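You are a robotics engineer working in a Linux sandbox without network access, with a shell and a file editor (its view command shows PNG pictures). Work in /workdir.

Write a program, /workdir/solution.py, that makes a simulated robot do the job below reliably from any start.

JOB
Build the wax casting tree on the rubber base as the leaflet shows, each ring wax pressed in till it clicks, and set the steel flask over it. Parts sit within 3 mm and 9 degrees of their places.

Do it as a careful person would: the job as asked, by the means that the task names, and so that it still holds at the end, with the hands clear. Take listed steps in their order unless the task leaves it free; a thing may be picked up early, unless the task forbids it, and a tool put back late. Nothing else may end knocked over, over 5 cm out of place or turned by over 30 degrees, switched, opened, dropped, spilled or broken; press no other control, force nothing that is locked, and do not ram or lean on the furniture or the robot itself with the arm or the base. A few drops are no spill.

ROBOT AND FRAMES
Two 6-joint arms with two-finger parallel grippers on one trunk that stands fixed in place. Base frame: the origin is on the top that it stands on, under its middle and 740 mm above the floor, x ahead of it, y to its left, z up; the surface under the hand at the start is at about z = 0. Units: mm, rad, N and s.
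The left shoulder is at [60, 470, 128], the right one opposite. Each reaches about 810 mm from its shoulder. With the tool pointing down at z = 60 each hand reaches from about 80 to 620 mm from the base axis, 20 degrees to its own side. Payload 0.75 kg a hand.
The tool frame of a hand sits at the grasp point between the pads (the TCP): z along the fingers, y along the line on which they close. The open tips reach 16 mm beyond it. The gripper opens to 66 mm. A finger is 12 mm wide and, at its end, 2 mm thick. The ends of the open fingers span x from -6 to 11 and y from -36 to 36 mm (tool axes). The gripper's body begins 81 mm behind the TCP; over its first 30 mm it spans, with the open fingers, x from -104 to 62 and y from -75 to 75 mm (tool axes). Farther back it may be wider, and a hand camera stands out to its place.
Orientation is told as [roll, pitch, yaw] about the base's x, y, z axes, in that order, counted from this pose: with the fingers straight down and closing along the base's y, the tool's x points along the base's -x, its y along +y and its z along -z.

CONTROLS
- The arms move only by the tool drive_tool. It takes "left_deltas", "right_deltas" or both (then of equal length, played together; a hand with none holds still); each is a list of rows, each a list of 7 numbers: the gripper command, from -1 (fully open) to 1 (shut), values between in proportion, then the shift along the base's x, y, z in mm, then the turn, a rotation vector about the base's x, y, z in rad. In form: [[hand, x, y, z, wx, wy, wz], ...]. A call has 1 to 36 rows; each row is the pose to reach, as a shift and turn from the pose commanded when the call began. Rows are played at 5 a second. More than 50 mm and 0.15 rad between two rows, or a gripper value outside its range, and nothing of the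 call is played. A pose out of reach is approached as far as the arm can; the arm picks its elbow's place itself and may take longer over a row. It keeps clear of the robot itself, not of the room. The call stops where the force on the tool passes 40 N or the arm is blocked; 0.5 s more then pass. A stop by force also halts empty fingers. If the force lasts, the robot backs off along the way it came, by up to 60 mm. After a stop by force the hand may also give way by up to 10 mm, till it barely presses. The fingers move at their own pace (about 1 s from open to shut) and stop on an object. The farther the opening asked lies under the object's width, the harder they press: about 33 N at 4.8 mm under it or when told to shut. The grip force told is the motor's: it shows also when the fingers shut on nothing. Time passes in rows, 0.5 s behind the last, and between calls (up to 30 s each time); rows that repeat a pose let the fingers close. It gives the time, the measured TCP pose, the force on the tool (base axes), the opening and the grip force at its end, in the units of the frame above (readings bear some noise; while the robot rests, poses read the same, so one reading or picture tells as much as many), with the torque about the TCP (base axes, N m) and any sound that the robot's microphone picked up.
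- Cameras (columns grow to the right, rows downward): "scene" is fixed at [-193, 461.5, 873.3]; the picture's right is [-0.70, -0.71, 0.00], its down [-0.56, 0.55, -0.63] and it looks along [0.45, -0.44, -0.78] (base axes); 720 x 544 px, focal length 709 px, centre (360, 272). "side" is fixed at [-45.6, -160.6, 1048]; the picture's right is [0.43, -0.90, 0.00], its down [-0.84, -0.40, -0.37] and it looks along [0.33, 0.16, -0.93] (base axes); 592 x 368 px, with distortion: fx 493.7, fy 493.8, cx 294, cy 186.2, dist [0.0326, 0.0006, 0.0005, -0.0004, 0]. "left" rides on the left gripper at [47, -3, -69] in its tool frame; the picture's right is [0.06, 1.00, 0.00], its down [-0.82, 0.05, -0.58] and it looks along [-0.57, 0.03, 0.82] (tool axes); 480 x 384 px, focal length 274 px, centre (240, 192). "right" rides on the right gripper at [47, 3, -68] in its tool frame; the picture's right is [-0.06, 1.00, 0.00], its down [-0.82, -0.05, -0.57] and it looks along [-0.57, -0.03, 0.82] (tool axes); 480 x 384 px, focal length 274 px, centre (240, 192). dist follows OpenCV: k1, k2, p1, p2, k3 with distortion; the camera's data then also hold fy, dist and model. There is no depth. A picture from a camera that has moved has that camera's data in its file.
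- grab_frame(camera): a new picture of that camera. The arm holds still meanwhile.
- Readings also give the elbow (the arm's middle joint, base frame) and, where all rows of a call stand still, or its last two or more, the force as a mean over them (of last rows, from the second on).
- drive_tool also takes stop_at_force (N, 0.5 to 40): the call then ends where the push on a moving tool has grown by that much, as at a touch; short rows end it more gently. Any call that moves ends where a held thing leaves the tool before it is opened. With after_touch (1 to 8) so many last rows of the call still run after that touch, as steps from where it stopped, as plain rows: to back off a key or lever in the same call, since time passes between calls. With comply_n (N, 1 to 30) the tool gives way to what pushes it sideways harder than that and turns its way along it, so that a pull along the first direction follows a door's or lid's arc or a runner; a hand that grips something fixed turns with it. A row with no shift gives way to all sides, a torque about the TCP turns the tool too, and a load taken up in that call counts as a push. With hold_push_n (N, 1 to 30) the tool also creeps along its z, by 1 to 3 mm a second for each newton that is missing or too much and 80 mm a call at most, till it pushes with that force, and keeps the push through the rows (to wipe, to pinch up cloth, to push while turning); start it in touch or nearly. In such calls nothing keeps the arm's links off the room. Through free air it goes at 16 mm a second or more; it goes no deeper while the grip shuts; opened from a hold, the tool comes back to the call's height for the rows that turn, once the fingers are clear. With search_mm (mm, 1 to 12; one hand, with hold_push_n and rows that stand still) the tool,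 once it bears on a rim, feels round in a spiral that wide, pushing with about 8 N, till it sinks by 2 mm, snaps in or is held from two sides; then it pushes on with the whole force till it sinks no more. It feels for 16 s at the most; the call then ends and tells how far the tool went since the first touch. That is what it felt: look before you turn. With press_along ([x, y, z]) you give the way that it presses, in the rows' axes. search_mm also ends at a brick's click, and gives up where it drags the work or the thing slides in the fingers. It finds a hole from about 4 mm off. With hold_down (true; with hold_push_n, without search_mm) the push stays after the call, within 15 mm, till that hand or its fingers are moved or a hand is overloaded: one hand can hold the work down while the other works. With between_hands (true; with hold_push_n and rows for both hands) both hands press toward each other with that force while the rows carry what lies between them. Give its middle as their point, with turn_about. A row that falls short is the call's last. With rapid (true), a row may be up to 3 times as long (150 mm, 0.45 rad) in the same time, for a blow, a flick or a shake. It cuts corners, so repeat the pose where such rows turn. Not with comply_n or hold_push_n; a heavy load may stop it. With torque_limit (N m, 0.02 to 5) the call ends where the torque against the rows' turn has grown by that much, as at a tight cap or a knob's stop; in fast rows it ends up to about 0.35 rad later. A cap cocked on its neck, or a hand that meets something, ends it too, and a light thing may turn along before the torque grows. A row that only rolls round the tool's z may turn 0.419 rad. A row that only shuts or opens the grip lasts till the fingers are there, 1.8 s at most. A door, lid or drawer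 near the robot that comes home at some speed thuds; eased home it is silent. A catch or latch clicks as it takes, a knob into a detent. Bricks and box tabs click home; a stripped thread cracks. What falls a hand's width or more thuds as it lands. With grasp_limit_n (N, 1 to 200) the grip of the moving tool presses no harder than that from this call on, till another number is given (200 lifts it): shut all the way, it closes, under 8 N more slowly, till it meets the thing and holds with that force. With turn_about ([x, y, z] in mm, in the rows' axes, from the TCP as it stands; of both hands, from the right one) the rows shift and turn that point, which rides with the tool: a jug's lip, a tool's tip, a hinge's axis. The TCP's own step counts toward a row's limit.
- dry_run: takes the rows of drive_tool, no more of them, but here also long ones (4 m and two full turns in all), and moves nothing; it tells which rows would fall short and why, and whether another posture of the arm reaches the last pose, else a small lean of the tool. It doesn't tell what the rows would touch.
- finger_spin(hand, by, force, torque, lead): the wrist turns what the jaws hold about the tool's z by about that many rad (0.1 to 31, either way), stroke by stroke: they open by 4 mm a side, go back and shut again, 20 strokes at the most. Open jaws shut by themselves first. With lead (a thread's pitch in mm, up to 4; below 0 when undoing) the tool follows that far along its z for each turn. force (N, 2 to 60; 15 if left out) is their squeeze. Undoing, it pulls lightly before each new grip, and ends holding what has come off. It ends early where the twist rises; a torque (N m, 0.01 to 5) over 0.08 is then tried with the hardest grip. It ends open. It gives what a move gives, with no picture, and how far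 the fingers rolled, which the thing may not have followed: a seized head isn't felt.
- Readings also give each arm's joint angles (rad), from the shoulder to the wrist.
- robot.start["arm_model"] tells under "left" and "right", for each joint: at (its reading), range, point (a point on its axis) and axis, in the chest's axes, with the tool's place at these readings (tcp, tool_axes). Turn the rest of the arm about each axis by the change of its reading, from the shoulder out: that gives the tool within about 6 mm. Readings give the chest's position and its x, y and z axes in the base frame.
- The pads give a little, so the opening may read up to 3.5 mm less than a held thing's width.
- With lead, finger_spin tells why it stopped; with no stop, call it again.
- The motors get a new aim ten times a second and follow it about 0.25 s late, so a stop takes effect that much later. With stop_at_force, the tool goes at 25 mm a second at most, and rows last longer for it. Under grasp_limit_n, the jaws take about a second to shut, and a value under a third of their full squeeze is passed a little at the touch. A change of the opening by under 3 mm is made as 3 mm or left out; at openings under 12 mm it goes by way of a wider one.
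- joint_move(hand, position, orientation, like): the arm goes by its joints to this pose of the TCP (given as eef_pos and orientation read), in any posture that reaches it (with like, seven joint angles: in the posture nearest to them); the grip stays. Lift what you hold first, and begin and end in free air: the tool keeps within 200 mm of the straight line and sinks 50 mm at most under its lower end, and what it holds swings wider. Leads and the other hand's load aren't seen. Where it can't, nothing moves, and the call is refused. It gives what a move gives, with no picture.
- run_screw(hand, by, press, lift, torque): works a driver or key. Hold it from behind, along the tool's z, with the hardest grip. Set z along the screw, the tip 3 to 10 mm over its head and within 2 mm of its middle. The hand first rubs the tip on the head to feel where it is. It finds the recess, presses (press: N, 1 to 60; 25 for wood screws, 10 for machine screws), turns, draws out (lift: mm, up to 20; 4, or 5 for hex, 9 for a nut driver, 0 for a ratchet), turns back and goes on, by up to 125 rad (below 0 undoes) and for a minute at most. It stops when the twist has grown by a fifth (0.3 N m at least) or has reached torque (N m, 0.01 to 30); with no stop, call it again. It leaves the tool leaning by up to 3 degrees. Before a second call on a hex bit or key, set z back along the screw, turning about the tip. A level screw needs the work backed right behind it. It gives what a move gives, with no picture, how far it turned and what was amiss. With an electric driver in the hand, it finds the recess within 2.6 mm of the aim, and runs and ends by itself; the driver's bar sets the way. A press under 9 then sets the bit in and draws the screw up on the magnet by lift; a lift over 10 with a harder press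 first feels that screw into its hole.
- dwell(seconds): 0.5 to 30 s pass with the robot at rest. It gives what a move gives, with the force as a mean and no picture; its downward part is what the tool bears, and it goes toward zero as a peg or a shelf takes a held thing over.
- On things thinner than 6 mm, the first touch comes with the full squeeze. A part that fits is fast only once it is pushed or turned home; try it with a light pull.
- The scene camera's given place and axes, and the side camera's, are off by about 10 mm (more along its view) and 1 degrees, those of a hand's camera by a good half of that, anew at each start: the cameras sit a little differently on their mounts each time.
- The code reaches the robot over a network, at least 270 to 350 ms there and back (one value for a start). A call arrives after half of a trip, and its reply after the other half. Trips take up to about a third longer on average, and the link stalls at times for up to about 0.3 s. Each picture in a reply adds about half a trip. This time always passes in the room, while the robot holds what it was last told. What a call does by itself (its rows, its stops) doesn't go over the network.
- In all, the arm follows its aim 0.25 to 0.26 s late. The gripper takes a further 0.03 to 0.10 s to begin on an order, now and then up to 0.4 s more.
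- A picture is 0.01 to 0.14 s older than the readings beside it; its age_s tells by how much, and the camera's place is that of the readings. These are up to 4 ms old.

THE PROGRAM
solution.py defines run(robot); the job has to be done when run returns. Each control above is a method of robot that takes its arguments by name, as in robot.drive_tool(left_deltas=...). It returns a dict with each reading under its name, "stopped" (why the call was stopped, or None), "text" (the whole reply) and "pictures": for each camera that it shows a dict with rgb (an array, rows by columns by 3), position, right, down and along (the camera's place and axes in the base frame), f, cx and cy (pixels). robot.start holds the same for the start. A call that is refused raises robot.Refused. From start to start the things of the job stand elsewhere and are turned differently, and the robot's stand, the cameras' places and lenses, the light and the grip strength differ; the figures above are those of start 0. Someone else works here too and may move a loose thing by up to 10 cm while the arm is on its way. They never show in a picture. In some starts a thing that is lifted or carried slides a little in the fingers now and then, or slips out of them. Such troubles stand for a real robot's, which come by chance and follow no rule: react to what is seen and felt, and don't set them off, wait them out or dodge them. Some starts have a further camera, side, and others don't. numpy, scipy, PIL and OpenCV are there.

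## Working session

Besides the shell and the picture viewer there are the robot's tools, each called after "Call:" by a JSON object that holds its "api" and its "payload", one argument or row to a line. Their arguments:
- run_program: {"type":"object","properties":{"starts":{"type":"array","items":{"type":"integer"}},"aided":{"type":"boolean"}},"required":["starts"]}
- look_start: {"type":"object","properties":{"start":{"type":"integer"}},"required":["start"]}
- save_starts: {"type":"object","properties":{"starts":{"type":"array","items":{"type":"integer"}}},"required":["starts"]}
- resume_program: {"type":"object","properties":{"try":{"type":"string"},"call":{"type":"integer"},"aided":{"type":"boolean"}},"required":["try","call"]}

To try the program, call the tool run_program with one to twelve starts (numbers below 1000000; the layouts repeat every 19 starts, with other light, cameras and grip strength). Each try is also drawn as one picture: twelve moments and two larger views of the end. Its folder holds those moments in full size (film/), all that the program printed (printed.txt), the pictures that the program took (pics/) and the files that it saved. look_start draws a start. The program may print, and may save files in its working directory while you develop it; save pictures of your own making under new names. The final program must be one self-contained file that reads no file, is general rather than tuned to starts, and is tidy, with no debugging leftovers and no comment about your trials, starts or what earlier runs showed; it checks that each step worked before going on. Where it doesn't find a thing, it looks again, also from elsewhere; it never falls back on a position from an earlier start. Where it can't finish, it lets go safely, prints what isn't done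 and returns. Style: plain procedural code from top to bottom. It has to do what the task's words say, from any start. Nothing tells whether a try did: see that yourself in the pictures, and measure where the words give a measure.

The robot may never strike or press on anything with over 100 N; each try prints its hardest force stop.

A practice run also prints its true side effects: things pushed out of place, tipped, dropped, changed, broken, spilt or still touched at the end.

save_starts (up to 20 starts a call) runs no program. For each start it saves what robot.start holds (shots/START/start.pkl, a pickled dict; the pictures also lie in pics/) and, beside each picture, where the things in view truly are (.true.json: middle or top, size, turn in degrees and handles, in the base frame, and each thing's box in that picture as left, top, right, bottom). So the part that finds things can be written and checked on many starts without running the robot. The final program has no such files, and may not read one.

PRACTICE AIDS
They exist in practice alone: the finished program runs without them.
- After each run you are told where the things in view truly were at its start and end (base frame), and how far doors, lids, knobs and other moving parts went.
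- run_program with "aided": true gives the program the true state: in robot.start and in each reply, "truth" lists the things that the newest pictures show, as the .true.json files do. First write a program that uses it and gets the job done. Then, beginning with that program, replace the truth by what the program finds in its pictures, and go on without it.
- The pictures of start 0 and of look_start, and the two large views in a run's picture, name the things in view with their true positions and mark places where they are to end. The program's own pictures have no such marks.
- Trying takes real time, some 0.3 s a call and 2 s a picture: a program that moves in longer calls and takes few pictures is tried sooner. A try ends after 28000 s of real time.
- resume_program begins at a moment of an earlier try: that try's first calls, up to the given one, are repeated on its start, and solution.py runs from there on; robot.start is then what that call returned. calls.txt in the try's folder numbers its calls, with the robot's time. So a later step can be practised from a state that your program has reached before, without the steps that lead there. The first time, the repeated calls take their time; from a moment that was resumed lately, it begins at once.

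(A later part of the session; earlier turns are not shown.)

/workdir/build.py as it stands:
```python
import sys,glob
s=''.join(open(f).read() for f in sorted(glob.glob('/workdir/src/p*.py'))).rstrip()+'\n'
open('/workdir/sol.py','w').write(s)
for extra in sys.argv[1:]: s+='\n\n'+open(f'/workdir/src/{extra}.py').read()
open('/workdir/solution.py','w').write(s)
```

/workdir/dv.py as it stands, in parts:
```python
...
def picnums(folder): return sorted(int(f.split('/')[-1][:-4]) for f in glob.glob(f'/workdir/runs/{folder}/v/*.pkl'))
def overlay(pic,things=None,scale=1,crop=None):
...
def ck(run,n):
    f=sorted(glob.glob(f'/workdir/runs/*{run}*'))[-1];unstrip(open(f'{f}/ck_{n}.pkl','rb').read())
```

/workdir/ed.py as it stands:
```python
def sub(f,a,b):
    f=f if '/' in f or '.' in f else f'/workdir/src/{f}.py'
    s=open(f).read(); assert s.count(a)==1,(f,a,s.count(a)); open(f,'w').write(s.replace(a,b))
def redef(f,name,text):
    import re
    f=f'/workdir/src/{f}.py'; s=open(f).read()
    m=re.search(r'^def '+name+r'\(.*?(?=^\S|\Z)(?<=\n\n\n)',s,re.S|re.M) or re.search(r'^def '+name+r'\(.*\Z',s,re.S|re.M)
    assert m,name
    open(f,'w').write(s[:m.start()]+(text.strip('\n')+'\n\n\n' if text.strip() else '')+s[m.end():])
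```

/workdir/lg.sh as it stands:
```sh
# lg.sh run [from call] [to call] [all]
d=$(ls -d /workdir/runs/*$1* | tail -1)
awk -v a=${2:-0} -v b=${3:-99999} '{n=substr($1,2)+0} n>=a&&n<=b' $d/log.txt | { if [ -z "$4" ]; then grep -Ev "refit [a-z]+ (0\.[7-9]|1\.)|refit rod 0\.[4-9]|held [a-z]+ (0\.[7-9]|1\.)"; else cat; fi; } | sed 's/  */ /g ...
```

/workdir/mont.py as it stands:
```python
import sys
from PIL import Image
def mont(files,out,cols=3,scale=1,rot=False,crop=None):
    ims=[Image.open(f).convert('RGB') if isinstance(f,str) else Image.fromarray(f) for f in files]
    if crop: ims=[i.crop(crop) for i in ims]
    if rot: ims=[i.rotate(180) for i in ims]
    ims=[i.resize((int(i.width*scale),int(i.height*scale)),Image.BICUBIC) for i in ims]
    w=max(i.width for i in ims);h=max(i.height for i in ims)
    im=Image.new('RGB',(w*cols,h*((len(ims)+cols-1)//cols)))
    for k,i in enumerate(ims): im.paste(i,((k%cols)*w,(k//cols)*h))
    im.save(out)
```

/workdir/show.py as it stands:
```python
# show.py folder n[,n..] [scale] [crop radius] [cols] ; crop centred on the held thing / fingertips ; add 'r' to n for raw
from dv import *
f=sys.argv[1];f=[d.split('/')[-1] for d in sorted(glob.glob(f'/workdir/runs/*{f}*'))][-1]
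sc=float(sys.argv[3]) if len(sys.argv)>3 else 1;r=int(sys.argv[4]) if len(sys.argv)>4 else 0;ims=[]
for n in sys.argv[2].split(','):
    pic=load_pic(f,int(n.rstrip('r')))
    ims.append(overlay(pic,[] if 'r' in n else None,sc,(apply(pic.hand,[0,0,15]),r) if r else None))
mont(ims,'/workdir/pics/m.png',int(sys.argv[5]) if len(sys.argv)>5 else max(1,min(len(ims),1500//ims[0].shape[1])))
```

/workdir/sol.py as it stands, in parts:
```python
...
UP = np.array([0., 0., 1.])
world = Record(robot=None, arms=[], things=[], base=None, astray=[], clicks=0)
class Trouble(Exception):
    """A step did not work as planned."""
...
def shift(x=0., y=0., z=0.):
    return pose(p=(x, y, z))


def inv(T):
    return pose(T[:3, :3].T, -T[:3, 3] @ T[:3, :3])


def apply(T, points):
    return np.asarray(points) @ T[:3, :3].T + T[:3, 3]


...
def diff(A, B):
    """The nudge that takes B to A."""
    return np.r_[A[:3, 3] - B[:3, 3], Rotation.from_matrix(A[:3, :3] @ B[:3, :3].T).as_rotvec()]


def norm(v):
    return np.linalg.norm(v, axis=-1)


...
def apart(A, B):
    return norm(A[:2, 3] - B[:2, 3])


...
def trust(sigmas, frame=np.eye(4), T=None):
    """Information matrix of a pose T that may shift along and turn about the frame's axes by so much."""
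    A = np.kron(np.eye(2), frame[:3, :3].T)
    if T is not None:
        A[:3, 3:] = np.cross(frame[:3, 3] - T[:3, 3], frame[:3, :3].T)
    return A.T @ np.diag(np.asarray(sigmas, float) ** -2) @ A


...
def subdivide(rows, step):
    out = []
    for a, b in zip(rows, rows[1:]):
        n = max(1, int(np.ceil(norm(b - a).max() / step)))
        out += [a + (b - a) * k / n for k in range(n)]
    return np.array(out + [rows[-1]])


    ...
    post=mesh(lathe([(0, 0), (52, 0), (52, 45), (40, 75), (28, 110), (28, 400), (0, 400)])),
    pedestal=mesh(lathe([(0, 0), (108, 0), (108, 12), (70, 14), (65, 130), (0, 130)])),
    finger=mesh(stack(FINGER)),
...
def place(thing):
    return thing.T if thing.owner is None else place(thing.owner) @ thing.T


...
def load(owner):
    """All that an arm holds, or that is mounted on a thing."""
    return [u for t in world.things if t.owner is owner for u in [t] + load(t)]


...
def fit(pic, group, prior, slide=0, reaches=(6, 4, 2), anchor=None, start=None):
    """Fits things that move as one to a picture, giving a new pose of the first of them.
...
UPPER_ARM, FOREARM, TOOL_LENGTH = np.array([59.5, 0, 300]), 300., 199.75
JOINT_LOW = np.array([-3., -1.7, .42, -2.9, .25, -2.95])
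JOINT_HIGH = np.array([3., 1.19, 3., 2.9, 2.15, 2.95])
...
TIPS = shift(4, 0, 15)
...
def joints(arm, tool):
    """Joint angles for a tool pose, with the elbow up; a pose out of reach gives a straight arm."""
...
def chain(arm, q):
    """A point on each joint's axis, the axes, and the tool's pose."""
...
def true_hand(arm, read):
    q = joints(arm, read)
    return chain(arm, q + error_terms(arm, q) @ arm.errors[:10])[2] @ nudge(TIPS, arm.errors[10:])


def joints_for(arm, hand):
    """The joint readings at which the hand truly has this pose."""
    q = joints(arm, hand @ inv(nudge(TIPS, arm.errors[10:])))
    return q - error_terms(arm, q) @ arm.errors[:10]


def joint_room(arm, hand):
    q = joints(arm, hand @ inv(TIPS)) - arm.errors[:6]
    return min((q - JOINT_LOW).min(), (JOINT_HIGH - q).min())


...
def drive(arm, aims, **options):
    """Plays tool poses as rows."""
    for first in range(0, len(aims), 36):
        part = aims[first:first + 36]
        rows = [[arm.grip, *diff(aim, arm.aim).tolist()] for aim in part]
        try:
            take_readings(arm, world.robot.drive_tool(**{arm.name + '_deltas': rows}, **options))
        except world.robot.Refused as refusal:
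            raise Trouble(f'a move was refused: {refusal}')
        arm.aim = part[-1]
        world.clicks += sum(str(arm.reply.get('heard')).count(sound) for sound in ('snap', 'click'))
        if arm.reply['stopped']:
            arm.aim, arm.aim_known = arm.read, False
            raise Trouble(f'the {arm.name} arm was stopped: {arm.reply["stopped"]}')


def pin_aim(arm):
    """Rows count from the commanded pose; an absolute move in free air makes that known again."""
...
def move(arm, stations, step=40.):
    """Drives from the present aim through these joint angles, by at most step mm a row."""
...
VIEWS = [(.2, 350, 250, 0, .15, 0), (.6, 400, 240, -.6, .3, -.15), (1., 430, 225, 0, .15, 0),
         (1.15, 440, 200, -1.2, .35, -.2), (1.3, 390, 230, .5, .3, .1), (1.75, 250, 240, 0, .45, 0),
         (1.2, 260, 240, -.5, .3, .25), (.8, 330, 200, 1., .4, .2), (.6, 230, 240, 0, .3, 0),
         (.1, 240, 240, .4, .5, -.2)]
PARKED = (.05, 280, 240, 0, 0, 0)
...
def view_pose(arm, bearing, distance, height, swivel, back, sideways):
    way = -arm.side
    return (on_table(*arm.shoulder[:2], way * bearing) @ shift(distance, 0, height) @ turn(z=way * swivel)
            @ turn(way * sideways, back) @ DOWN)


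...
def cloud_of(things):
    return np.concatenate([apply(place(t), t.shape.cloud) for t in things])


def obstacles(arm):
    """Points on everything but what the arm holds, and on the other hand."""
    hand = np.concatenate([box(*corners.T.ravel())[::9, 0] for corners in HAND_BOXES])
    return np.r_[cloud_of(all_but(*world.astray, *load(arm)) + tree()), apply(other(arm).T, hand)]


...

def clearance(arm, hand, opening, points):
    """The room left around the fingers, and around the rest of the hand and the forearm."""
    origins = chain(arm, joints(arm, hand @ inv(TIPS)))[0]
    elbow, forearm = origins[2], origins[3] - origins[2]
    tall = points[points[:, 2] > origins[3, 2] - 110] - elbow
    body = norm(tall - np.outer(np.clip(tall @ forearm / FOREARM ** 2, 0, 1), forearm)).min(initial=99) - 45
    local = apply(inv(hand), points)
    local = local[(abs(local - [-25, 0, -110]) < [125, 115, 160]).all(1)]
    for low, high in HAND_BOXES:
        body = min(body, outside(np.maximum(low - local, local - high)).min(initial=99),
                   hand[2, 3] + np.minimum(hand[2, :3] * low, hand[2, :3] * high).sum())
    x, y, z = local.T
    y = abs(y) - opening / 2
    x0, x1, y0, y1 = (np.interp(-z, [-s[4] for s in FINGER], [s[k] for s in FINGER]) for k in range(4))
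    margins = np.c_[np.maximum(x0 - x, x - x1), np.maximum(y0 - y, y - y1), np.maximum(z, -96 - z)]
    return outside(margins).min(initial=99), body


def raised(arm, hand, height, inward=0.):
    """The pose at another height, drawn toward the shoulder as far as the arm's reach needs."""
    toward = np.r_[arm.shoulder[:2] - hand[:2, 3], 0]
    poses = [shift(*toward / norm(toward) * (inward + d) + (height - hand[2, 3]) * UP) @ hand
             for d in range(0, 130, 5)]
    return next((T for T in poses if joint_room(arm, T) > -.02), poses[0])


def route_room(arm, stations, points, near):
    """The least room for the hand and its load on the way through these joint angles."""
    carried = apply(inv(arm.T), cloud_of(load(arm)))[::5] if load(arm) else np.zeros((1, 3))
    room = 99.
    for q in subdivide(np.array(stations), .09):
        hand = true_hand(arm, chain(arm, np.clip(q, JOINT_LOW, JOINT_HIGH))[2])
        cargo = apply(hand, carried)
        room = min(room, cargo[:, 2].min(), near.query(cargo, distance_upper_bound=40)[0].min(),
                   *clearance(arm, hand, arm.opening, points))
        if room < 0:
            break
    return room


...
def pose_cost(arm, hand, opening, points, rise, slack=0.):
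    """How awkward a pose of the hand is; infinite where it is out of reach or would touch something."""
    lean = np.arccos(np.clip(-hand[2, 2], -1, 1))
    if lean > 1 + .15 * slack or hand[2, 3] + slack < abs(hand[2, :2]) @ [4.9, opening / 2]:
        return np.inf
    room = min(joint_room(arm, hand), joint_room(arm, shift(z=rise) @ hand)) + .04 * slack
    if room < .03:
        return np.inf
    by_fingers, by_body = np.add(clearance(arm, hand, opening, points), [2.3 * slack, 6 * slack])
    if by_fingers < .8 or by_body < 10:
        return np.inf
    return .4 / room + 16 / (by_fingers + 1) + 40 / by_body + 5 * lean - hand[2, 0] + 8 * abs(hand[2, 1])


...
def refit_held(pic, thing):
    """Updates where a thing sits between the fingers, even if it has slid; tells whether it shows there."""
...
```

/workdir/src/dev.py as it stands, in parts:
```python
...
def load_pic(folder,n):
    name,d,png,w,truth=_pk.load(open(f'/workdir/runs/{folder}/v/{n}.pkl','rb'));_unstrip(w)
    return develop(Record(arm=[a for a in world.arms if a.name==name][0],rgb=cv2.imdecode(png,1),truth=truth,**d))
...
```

```bash
cd /workdir && cat > /tmp/e.py <<'E'
from ed import *
sub('p1',"[(0, 0), (108, 0), (108, 12), (70, 14), (65, 130), (0, 130)]","[(0, 0), (124, 0), (124, 26), (112, 98), (65, 100), (65, 150), (0, 150)]")
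sub('p3','''        if arm.reply['stopped']:
            arm.aim, arm.aim_known = arm.read, False
            raise Trouble(f'the {arm.name} arm was stopped: {arm.reply["stopped"]}')
''','''        if arm.reply['stopped'] or 'out of reach' in arm.reply['text']:
            arm.aim, arm.aim_known = arm.read, False
            raise Trouble(f'the {arm.name} arm did not get there: {arm.reply["stopped"] or "out of reach"}')
''')
sub('p5','''def clearance(''','''def elbow_room(arm, hand):
    """How far the upper arm and the wrist stay inside the table's edge, beyond which a wall may stand."""
    q = joints(arm, hand @ inv(TIPS)) - arm.errors[:6]
    outward = max(arm.side * UPPER_ARM[2] * np.sin(q[1]) * np.sin(q[0]),
                  arm.side * (apply(hand, [-40, 0, -140]) - arm.shoulder)[1] + 30)
    return 90 - outward


def clearance(''')
sub('p5','''    local = apply(inv(hand), points)
''','''    body = min(body, 10 + 4 * (elbow_room(arm, hand) - 10))
    local = apply(inv(hand), points)
''')
redef('p5','raised','''def raised(arm, hand, height, inward=0.):
    """The pose at another height, moved toward or away from the shoulder as far as the arm needs."""
    toward = np.r_[arm.shoulder[:2] - hand[:2, 3], 0]
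    poses = [shift(*toward / norm(toward) * (inward + d) + (height - hand[2, 3]) * UP) @ hand
             for d in sorted(range(-160, 130, 5), key=abs)]
    return next((T for T in poses if joint_room(arm, T) > -.02 and elbow_room(arm, T) > 13), poses[0])
''')
redef('p5','route_room','''def route_room(arm, poses, points, near):
    """The room for the hand and its load, step by step on the way through these poses."""
    carried = apply(inv(arm.T), cloud_of(load(arm)))[::5] if load(arm) else np.zeros((1, 3))
    rooms = []
    for q in subdivide(np.array([joints_for(arm, T) for T in poses]), .09):
        hand = true_hand(arm, chain(arm, np.clip(q, JOINT_LOW, JOINT_HIGH))[2])
        cargo = apply(hand, carried)
        rooms.append(min(25, cargo[:, 2].min(), near.query(cargo, distance_upper_bound=25)[0].min(),
                         *clearance(arm, hand, arm.opening, points)))
        if rooms[-1] < min(rooms[0], 0):
            break
    return rooms
''')
redef('p5','travel','''def climb(arm, hand, height):
    return [hand] + [raised(arm, hand, z) for z in np.linspace(hand[2, 3], max(height, hand[2, 3]), 4)[1:]]


def travel(arm, goal):
    """Goes up, across as low as is safe, and down to the goal."""
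    points, lowest = obstacles(arm), max(min(arm.T[2, 3], goal[2, 3]), 55)
    near, routes, safe = cKDTree(points), [], lowest
    if apart(arm.T, goal) > 80:  # high enough for loose things, wherever someone may have put them
        line = np.linspace(arm.T[:2, 3], goal[:2, 3])
        hanging = arm.T[2, 3] - cloud_of(load(arm))[:, 2].min() if load(arm) else 0
        safe = max([lowest] + [cloud_of([t])[:, 2].max() + hanging + 20 for t in world.things
                               if t.rest and norm(line - t.T[:2, 3]).min() < t.shape.radius + 170])
    heights = [*np.arange(safe, 330, 30), *np.arange(safe - 20, lowest, -30)]
    for inward, height in [(d, h) for d in (0, 60, -60, 140) for h in heights]:
        up, down = climb(arm, arm.T, height), climb(arm, goal, height)
        across = [up[-1], *[raised(arm, T, T[2, 3], inward) for T in (up[-1], down[-1]) if inward], down[-1]]
        room = min(route_room(arm, across, points, near))
        for rooms in [route_room(arm, leg, points, near) for leg in (up, down) if room > 0]:
            if min(rooms) < min(rooms[0] - 3, 8):
                room = min(room, *rooms)
        routes.append((room, up + across + down[::-1]))
        if room > 21:
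            break
    room, poses = max(routes, key=first)
    if room < 2:
        raise Trouble('there is no clear way for the arm')
    pin_aim(arm)
    poses = [T for T, before in zip(poses[1:-1], poses) if norm(diff(T, before)) > .01] + [goal]
    move(arm, [joints_for(arm, T) - arm.lag.mean(0) for T in poses], 30 if load(arm) else 42)
''')
sub('p6','''    if room < .03:
''','''    if room < .03 or elbow_room(arm, shift(z=rise) @ hand) < 8 - 6 * slack:
''')
E
./py /tmp/e.py; python3 build.py; cat > /tmp/a.py <<'E'
from dv import *
ck('037_start3',462);arm=world.arms[1]
print([round(elbow_room(arm,view_pose(arm,*v))) for v in VIEWS+[PARKED]],elbow_room(arm,arm.T))
E
./py /tmp/a.py; ./lg.sh 037_start1 | grep -E -B3 -A3 "SETB" | grep -v CHECKP | cut -c1-110 | head -70
```

```text
[96, 159, 189, 232, 195, 79, 47, 136, 57, 81, 76] -18.20957397455146
#361 held green 0.67 196 [0.33 -0.04 -0.25 0.23 0.63 0.09]
#361 PECK green [-1.89 -0.49 -3.57 -0.09 -0.21 -0.02] [0.2 2.8 3.9]
#364 refit green 0.12 164 [0.95 1.13 0.13 -0.13 -0.28 -35.02] [0.13 -0.13 -0.28 -35.02]
#364 SETBACK the green ring does not show where it was
#368 refit green 0.00 122 [0. 0. 0. 0. 0. 0.] [0. 0. 0. 0.]
#370 refit green 0.00 230 [0. 0. 0. 0. 0. 0.] [0. 0. 0. 0.]
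--
#594 ASKEW? green [0.32 0.4 -0.58 -0.78 -1.84 -1.5 ] -2.105244682994201
#594 PLAN purple left 42 lying [120. 160. 5.4] 2.8 [-0. -1. 0.] [0. 0. 1.]
#614 gripped purple 4.6 8.4 [-2.42 -3.51 2.55 0.88 -0.56 0. ]
#614 SETBACK the fingers did not close on the purple ring
#616 PLAN purple left 46 lying [400. 260. 5.4] 2.8 [0. -1. -0.] [0. 0. 1.]
#625 SETBACK the left arm was stopped: stopped in row 4 (left hand): the force on the tool passed its limit at
#626 PLAN purple left 34 lying [120. 220. 5.4] 21.3 [0.13 -0.95 0.3 ] [0. 0. 1.]
#636 SETBACK the left arm was stopped: stopped in row 4 (left hand): the force on the tool passed its limit at
#637 PLAN purple left 42 lying [400. 300. 5.4] 2.8 [-0. -1. 0.] [0. 0. 1.]
#659 gripped purple 4.6 8.8 [1.28 2.08 2.8 -0.27 0.58 0.11]
#659 SETBACK the fingers did not close on the purple ring
#661 PLAN purple left 48 lying [400. 260. 5.4] 2.8 [0. -1. -0.] [0. 0. 1.]
#682 gripped purple 4.2 4.2 [-1.9 0.05 3.81 0.25 -0.12 0.17]
--
#693 PLAN purple left 17 None [294.44 12.9 93.84] 21.3 [-0. -0.81 -0.58] [0. 0. 1.]
#707 gripped purple 21.3 6.4 [-0.02 0.62 0.94 -0.22 -0.03 0.06]
#714 SETBACK the red rod does not show where it was
#726 PECK purple [0.87 0.04 -6.99 1.21 0.04 0.28] [0.7 -0.2 3.4]
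```

```bash
cd /workdir && ./lg.sh 037_start1 350 400 all | grep -Ev "refit (base|runner) (0\.[789]|1)" | cut -c1-110 | head -24; ./lg.sh 037_start1 594 640 all | grep refit.purple | cut -c1-100;  awk '{n=substr($1,2)+0} n>=606&&n<=636' runs/037_start1/replies.txt | cut -d' ' -f1,6-14 | tail -22| cut -c1-90; ls runs/037_start1/v | sed s/.pkl// | sort -n | awk '$1>345&&$1<385||$1>594&&$1<640||$1>707&&$1<720' | paste -sd' '
```

```text
#351 slid? 0.58 0.69 0.8
#351 held green 0.58 188 [0.52 -0.06 0.16 -0.3 2.46 0.1 ]
#353 slid? 0.61 0.68 0.2
#353 held green 0.61 205 [0.32 -0.05 -0.21 0.25 0.76 0.06]
#361 slid? 0.67 0.68 0.2
#361 held green 0.67 196 [0.33 -0.04 -0.25 0.23 0.63 0.09]
#361 PECK green [-1.89 -0.49 -3.57 -0.09 -0.21 -0.02] [0.2 2.8 3.9]
#364 refit green 0.12 164 [0.95 1.13 0.13 -0.13 -0.28 -35.02] [0.13 -0.13 -0.28 -35.02]
#364 SETBACK the green ring does not show where it was
#364 CHECKPOINT setback real 659s sim 686s
#368 refit green 0.00 122 [0. 0. 0. 0. 0. 0.] [0. 0. 0. 0.]
#370 refit green 0.00 230 [0. 0. 0. 0. 0. 0.] [0. 0. 0. 0.]
#372 refit green 0.11 163 [-0.05 3.96 0.02 1.67 0.67 -81.68] [0.02 1.67 0.67 -81.68]
#374 refit green 0.00 174 [0. 0. 0. 0. 0. 0.] [0. 0. 0. 0.]
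#376 FOUND green lying [372.01 36.02 4.5 ]
#376 PLAN green left 21 lying [420. 280. 4.5] 21.3 [-0. -1. -0.] [0. 0. 1.]
#380 refit green 0.83 335 [-0.23 0.39 -2.08 0.05 -0.14 0.08] [-2.08 0.05 -0.14 0.08]
#382 refit green 0.87 414 [0.01 -0.22 -0.87 0.04 -0.04 -0.06] [-0.87 0.08 -0.17 -0.06]
#384 refit green 0.88 447 [-0.18 0.05 -0.88 -0.05 -0.03 0.07] [-0.88 0.03 -0.2 0.07]
#386 gripped green 20.9 8.1 [-0.02 0.24 0.17 0.04 0.19 0.04]
#389 held green 0.92 472 [-0.19 0.01 0.61 0.51 -0.13 0.22]
#389 CHECKPOINT picked real 706s sim 743s
#391 held green 0.92 464 [-0.35 -0.01 0.72 0.75 0.04 0.02]
#396 PLAN green left 16 None [320.86 10.24 92.13] 21.3 [-0. -0.81 -0.58] [0. 0. 1.]
#597 refit purple 0.90 365 [-0.6 0.67 -1.86 1.84 0.08 -0.52] [-1.86 1.84 0.08 -0.52]
#599 refit purple 0.85 381 [0.38 -0.13 -0.45 -0.35 0. 0.4 ] [-0.45 1.49 0.08 0.4 ]
#603 refit purple 0.88 332 [0.32 -0.41 0.25 7.54 -0.37 0.61] [0.25 9.03 -0.27 0.62]
#619 refit purple 0.89 263 [-1.88 2.81 0.65 -9.22 -0.11 3.59] [-1.4 -0.19 -0.05 3.6 ]
#622 refit purple 0.87 263 [0.04 0.03 -0.45 0.99 0.11 1.07] [-0.45 0.8 0.06 1.07]
#630 refit purple 0.82 331 [0.71 -0.25 0.7 -2.37 -0.2 0.11] [-1.15 -1.57 -0.14 0.11]
#633 refit purple 0.81 386 [-0.22 0.08 -0.79 0.16 -0.06 -0.01] [-0.79 -1.4 -0.2 -0.01]
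#611 'grasp_limit_n': 7} [260.5, 107.4, 20.8] F[1.0, -2.4, -4.6] o4.6
#612 [260.4, 107.8, 21.1] F[1.3, -1.2, -5.3] o4.6 g8.5 
#613 'grasp_limit_n': 7} [260.4, 107.6, 21.4] F[1.2, -1.6, -5.4] o4.6
#614 [260.2, 107.5, 21.4] F[1.7, -2.6, -3.8] o4.6 g8.4 
#615 [260.0, 107.3, 21.5] F[-2.0, 1.0, 0.5] o16.3 g0.0 
#616 [259.8, 107.6, 51.3] F[0.0, 0.2, -6.6] o16.3 g0.0 
#617 [259.5, 106.5, 53.2] F[2.3, -4.5, -5.3] o10.6 g0.2 
#618 [260.9, 123.2, 63.7] F[2.1, -6.3, 1.4] o10.6 g0.2 
#620 [258.9, 131.0, 38.8] F[5.2, -10.1, -2.3] o10.6 g0.0 
#621 [259.8, 129.0, 38.4] F[-4.5, 8.1, 0.5] o10.6 g0.0 
#623 [258.8, 129.4, 32.4] F[-4.8, 8.6, 26.1] o11.8 g4.4 
#624 [258.6, 128.9, 32.4] F[-12.4, 22.0, 25.8] o12.5 g6.0 
#625 [259.0, 129.5, 32.5] F[0.8, -0.3, 4.2] o11.0 g2.2 {'stopped':
#626 [260.4, 125.4, 68.3] F[-0.4, -0.9, -5.9] o10.6 g0.1 
#627 [261.1, 124.6, 69.9] F[-1.2, 2.4, -0.6] o29.6 g0.0 
#628 124.7, 69.9] F[2.7, -5.3, -0.7] o29.6 g0.1 
#629 [256.1, 117.0, 59.8] F[-1.5, 3.0, 1.5] o29.6 g0.1 
#631 [254.9, 117.6, 31.0] F[0.7, -2.0, 3.6] o29.6 g0.1 
#632 [257.0, 116.8, 38.1] F[0.6, 0.7, -6.4] o29.6 g0.2 
#634 [256.8, 116.3, 29.6] F[-5.9, 2.8, 28.1] o30.8 g4.5 
#635 [256.8, 116.2, 29.6] F[-8.4, 13.5, 30.6] o31.2 g4.9 
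#636 [256.5, 116.6, 29.6] F[-1.7, 0.3, 4.7] o30.0 g2.0 {'stopped':
349 351 353 361 364 368 370 372 374 376 380 382 384 597 599 603 619 622 630 633 710 712 714 717 719
```

```bash
cd /workdir && python3 show.py 037_start1 353,361,364,603,622,633,712,714 1.6 110 4
```

```text
(no output)
```

View /workdir/pics/m.png

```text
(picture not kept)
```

```bash
cd /workdir; cat > /tmp/a.py <<'E'
from dv import *
import dv
dv.log=lambda *a:0
ims=[];rows=[]
for f in ('037_start1','037_start3','037_start4'):
  last=-99
  for n in picnums(f):
    name,d,png,w,truth=pickle.load(open(f'/workdir/runs/{f}/v/{n}.pkl','rb'));unstrip(w)
    h=[t for a in world.arms for t in load(a) if t.kind=='green']
    if not h or place(h[0])[2,2]<.9: continue
    if n-last<14: continue
    last=n;pic=load_pic(f,n);p=load(pic.arm)[0];refit_held(pic,p)
    r=fit(pic,[p],trust([.01]*3+[1e-4]*3),0,(2,))
    tr=min([t for t in pic.truth if 'green' in t['name']],key=lambda t:norm(t['centre']-place(p)[:3,3]))
    print(f[-1],n,f'{r.score:.2f} lean {np.arccos(-pic.hand[2,2]):.2f} tilt {np.degrees(np.arccos(place(p)[2,2])):.0f} true {tr.get("tilt")}',apply(place(p),[0,0,-4.3])-tr['centre'],tr['size'])
    pic.rgb=((pic.rgb/255.)**.6*255).astype(np.uint8)
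    ims.append(overlay(pic,[p],4,(apply(place(p),[0,0,0]),43)))
mont(ims[:2]+ims[2::2][:6],'pics/m.png',4)
E
./py /tmp/a.py
```

```text
1 351 0.61 lean 0.95 tilt 3 true 1 [ 7.44  2.84 -3.97] [22.0, 10.0, 32.0]
1 412 0.73 lean 0.95 tilt 1 true 1 [ 9.99  0.6  -4.07] [22.0, 10.0, 32.0]
1 457 0.94 lean 0.95 tilt 1 true 1 [ 6.23  3.4  -4.08] [22.0, 10.0, 32.0]
1 504 0.93 lean 0.95 tilt 0 true 1 [ 6.78  3.74 -4.42] [22.0, 10.0, 32.0]
1 550 0.77 lean 0.80 tilt 3 true 1 [ 9.66  0.28 -1.65] [22.0, 10.0, 32.0]
3 402 0.90 lean 0.94 tilt 1 true 1 [-3.08 -0.74 -4.18] [22.0, 10.0, 32.0]
3 449 0.95 lean 0.95 tilt 0 true 1 [-3.39  0.37 -3.94] [22.0, 10.0, 32.0]
3 497 0.97 lean 0.94 tilt 1 true 1 [-3.24 -0.83 -4.17] [22.0, 10.0, 32.0]
3 538 0.96 lean 0.95 tilt 1 true 2 [-3.19  0.14 -3.99] [22.0, 10.0, 32.0]
4 370 0.73 lean 0.97 tilt 6 true 2 [-2.99 -0.57 -3.43] [22.0, 10.0, 32.0]
4 400 0.88 lean 0.93 tilt 2 true 1 [-2.86  1.39 -2.92] [22.0, 10.0, 32.0]
4 426 0.90 lean 0.94 tilt 11 true 10 [-3.61  0.83 -2.37] [22.0, 10.0, 32.0]
4 455 0.89 lean 0.95 tilt 1 true 1 [-2.56  1.39 -1.89] [22.0, 10.0, 32.0]
```

View /workdir/pics/m.png

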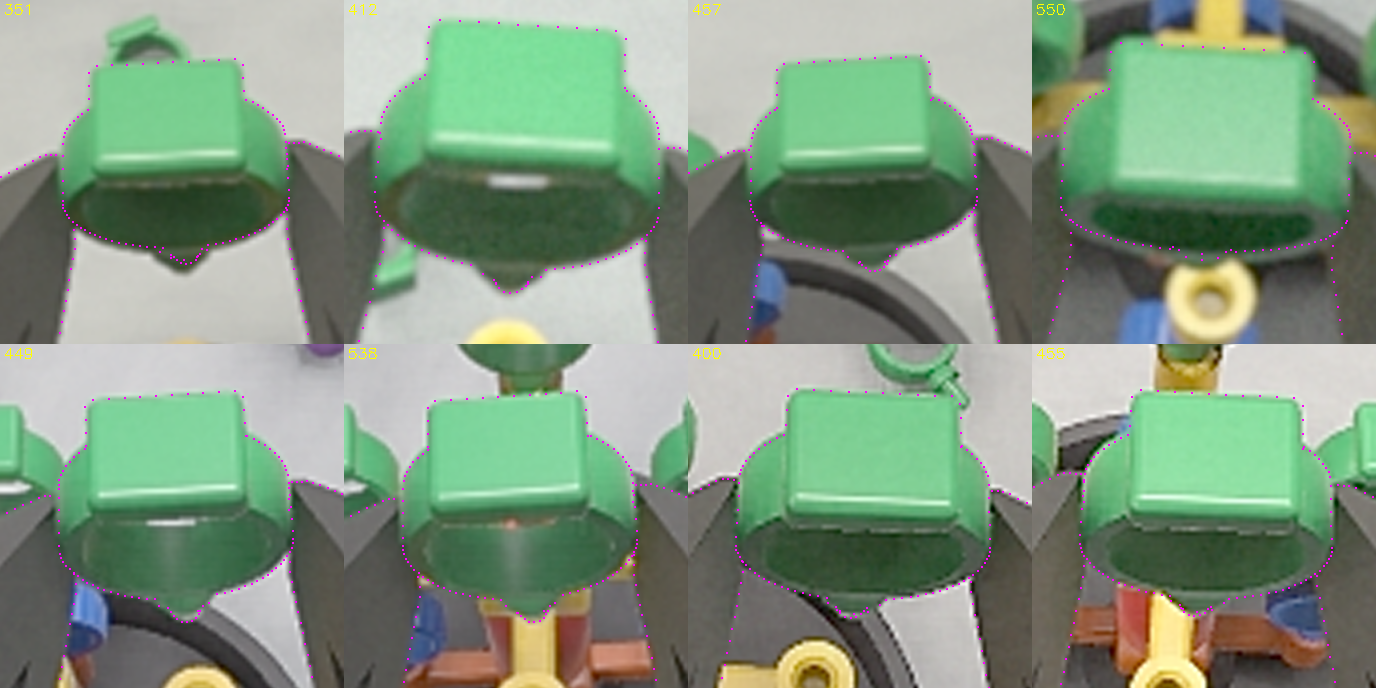

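```bash
cd /workdir && ls && wc -l src/*.py
```

```text
__pycache__
a1.py
a2.py
a3.py
build.py
dv.py
ed.py
k1.py
k2.py
lay.py
lg.sh
lib0.py
ls_truth.py
mont.py
pics
pl.py
pla.sh
plot.py
py
res.py
runs
shots
show.py
shw.py
sol.py
solution.py
src
src_ctx2
start0
t1.py
t2.py
t3.py
t4.py
t5.py
t6.py
t7.py
t8.py
t9.py
u1.py
u2.py
u3.py
u4.py
vis0.py
   53 src/dev.py
   24 src/e1.py
    3 src/full.py
  254 src/p1.py
  243 src/p2.py
  152 src/p3.py
  234 src/p4.py
  132 src/p5.py
  182 src/p6.py
  301 src/p7.py
  410 src/p8.py
   13 src/resume.py
   12 src/surv.py
 2013 total
```

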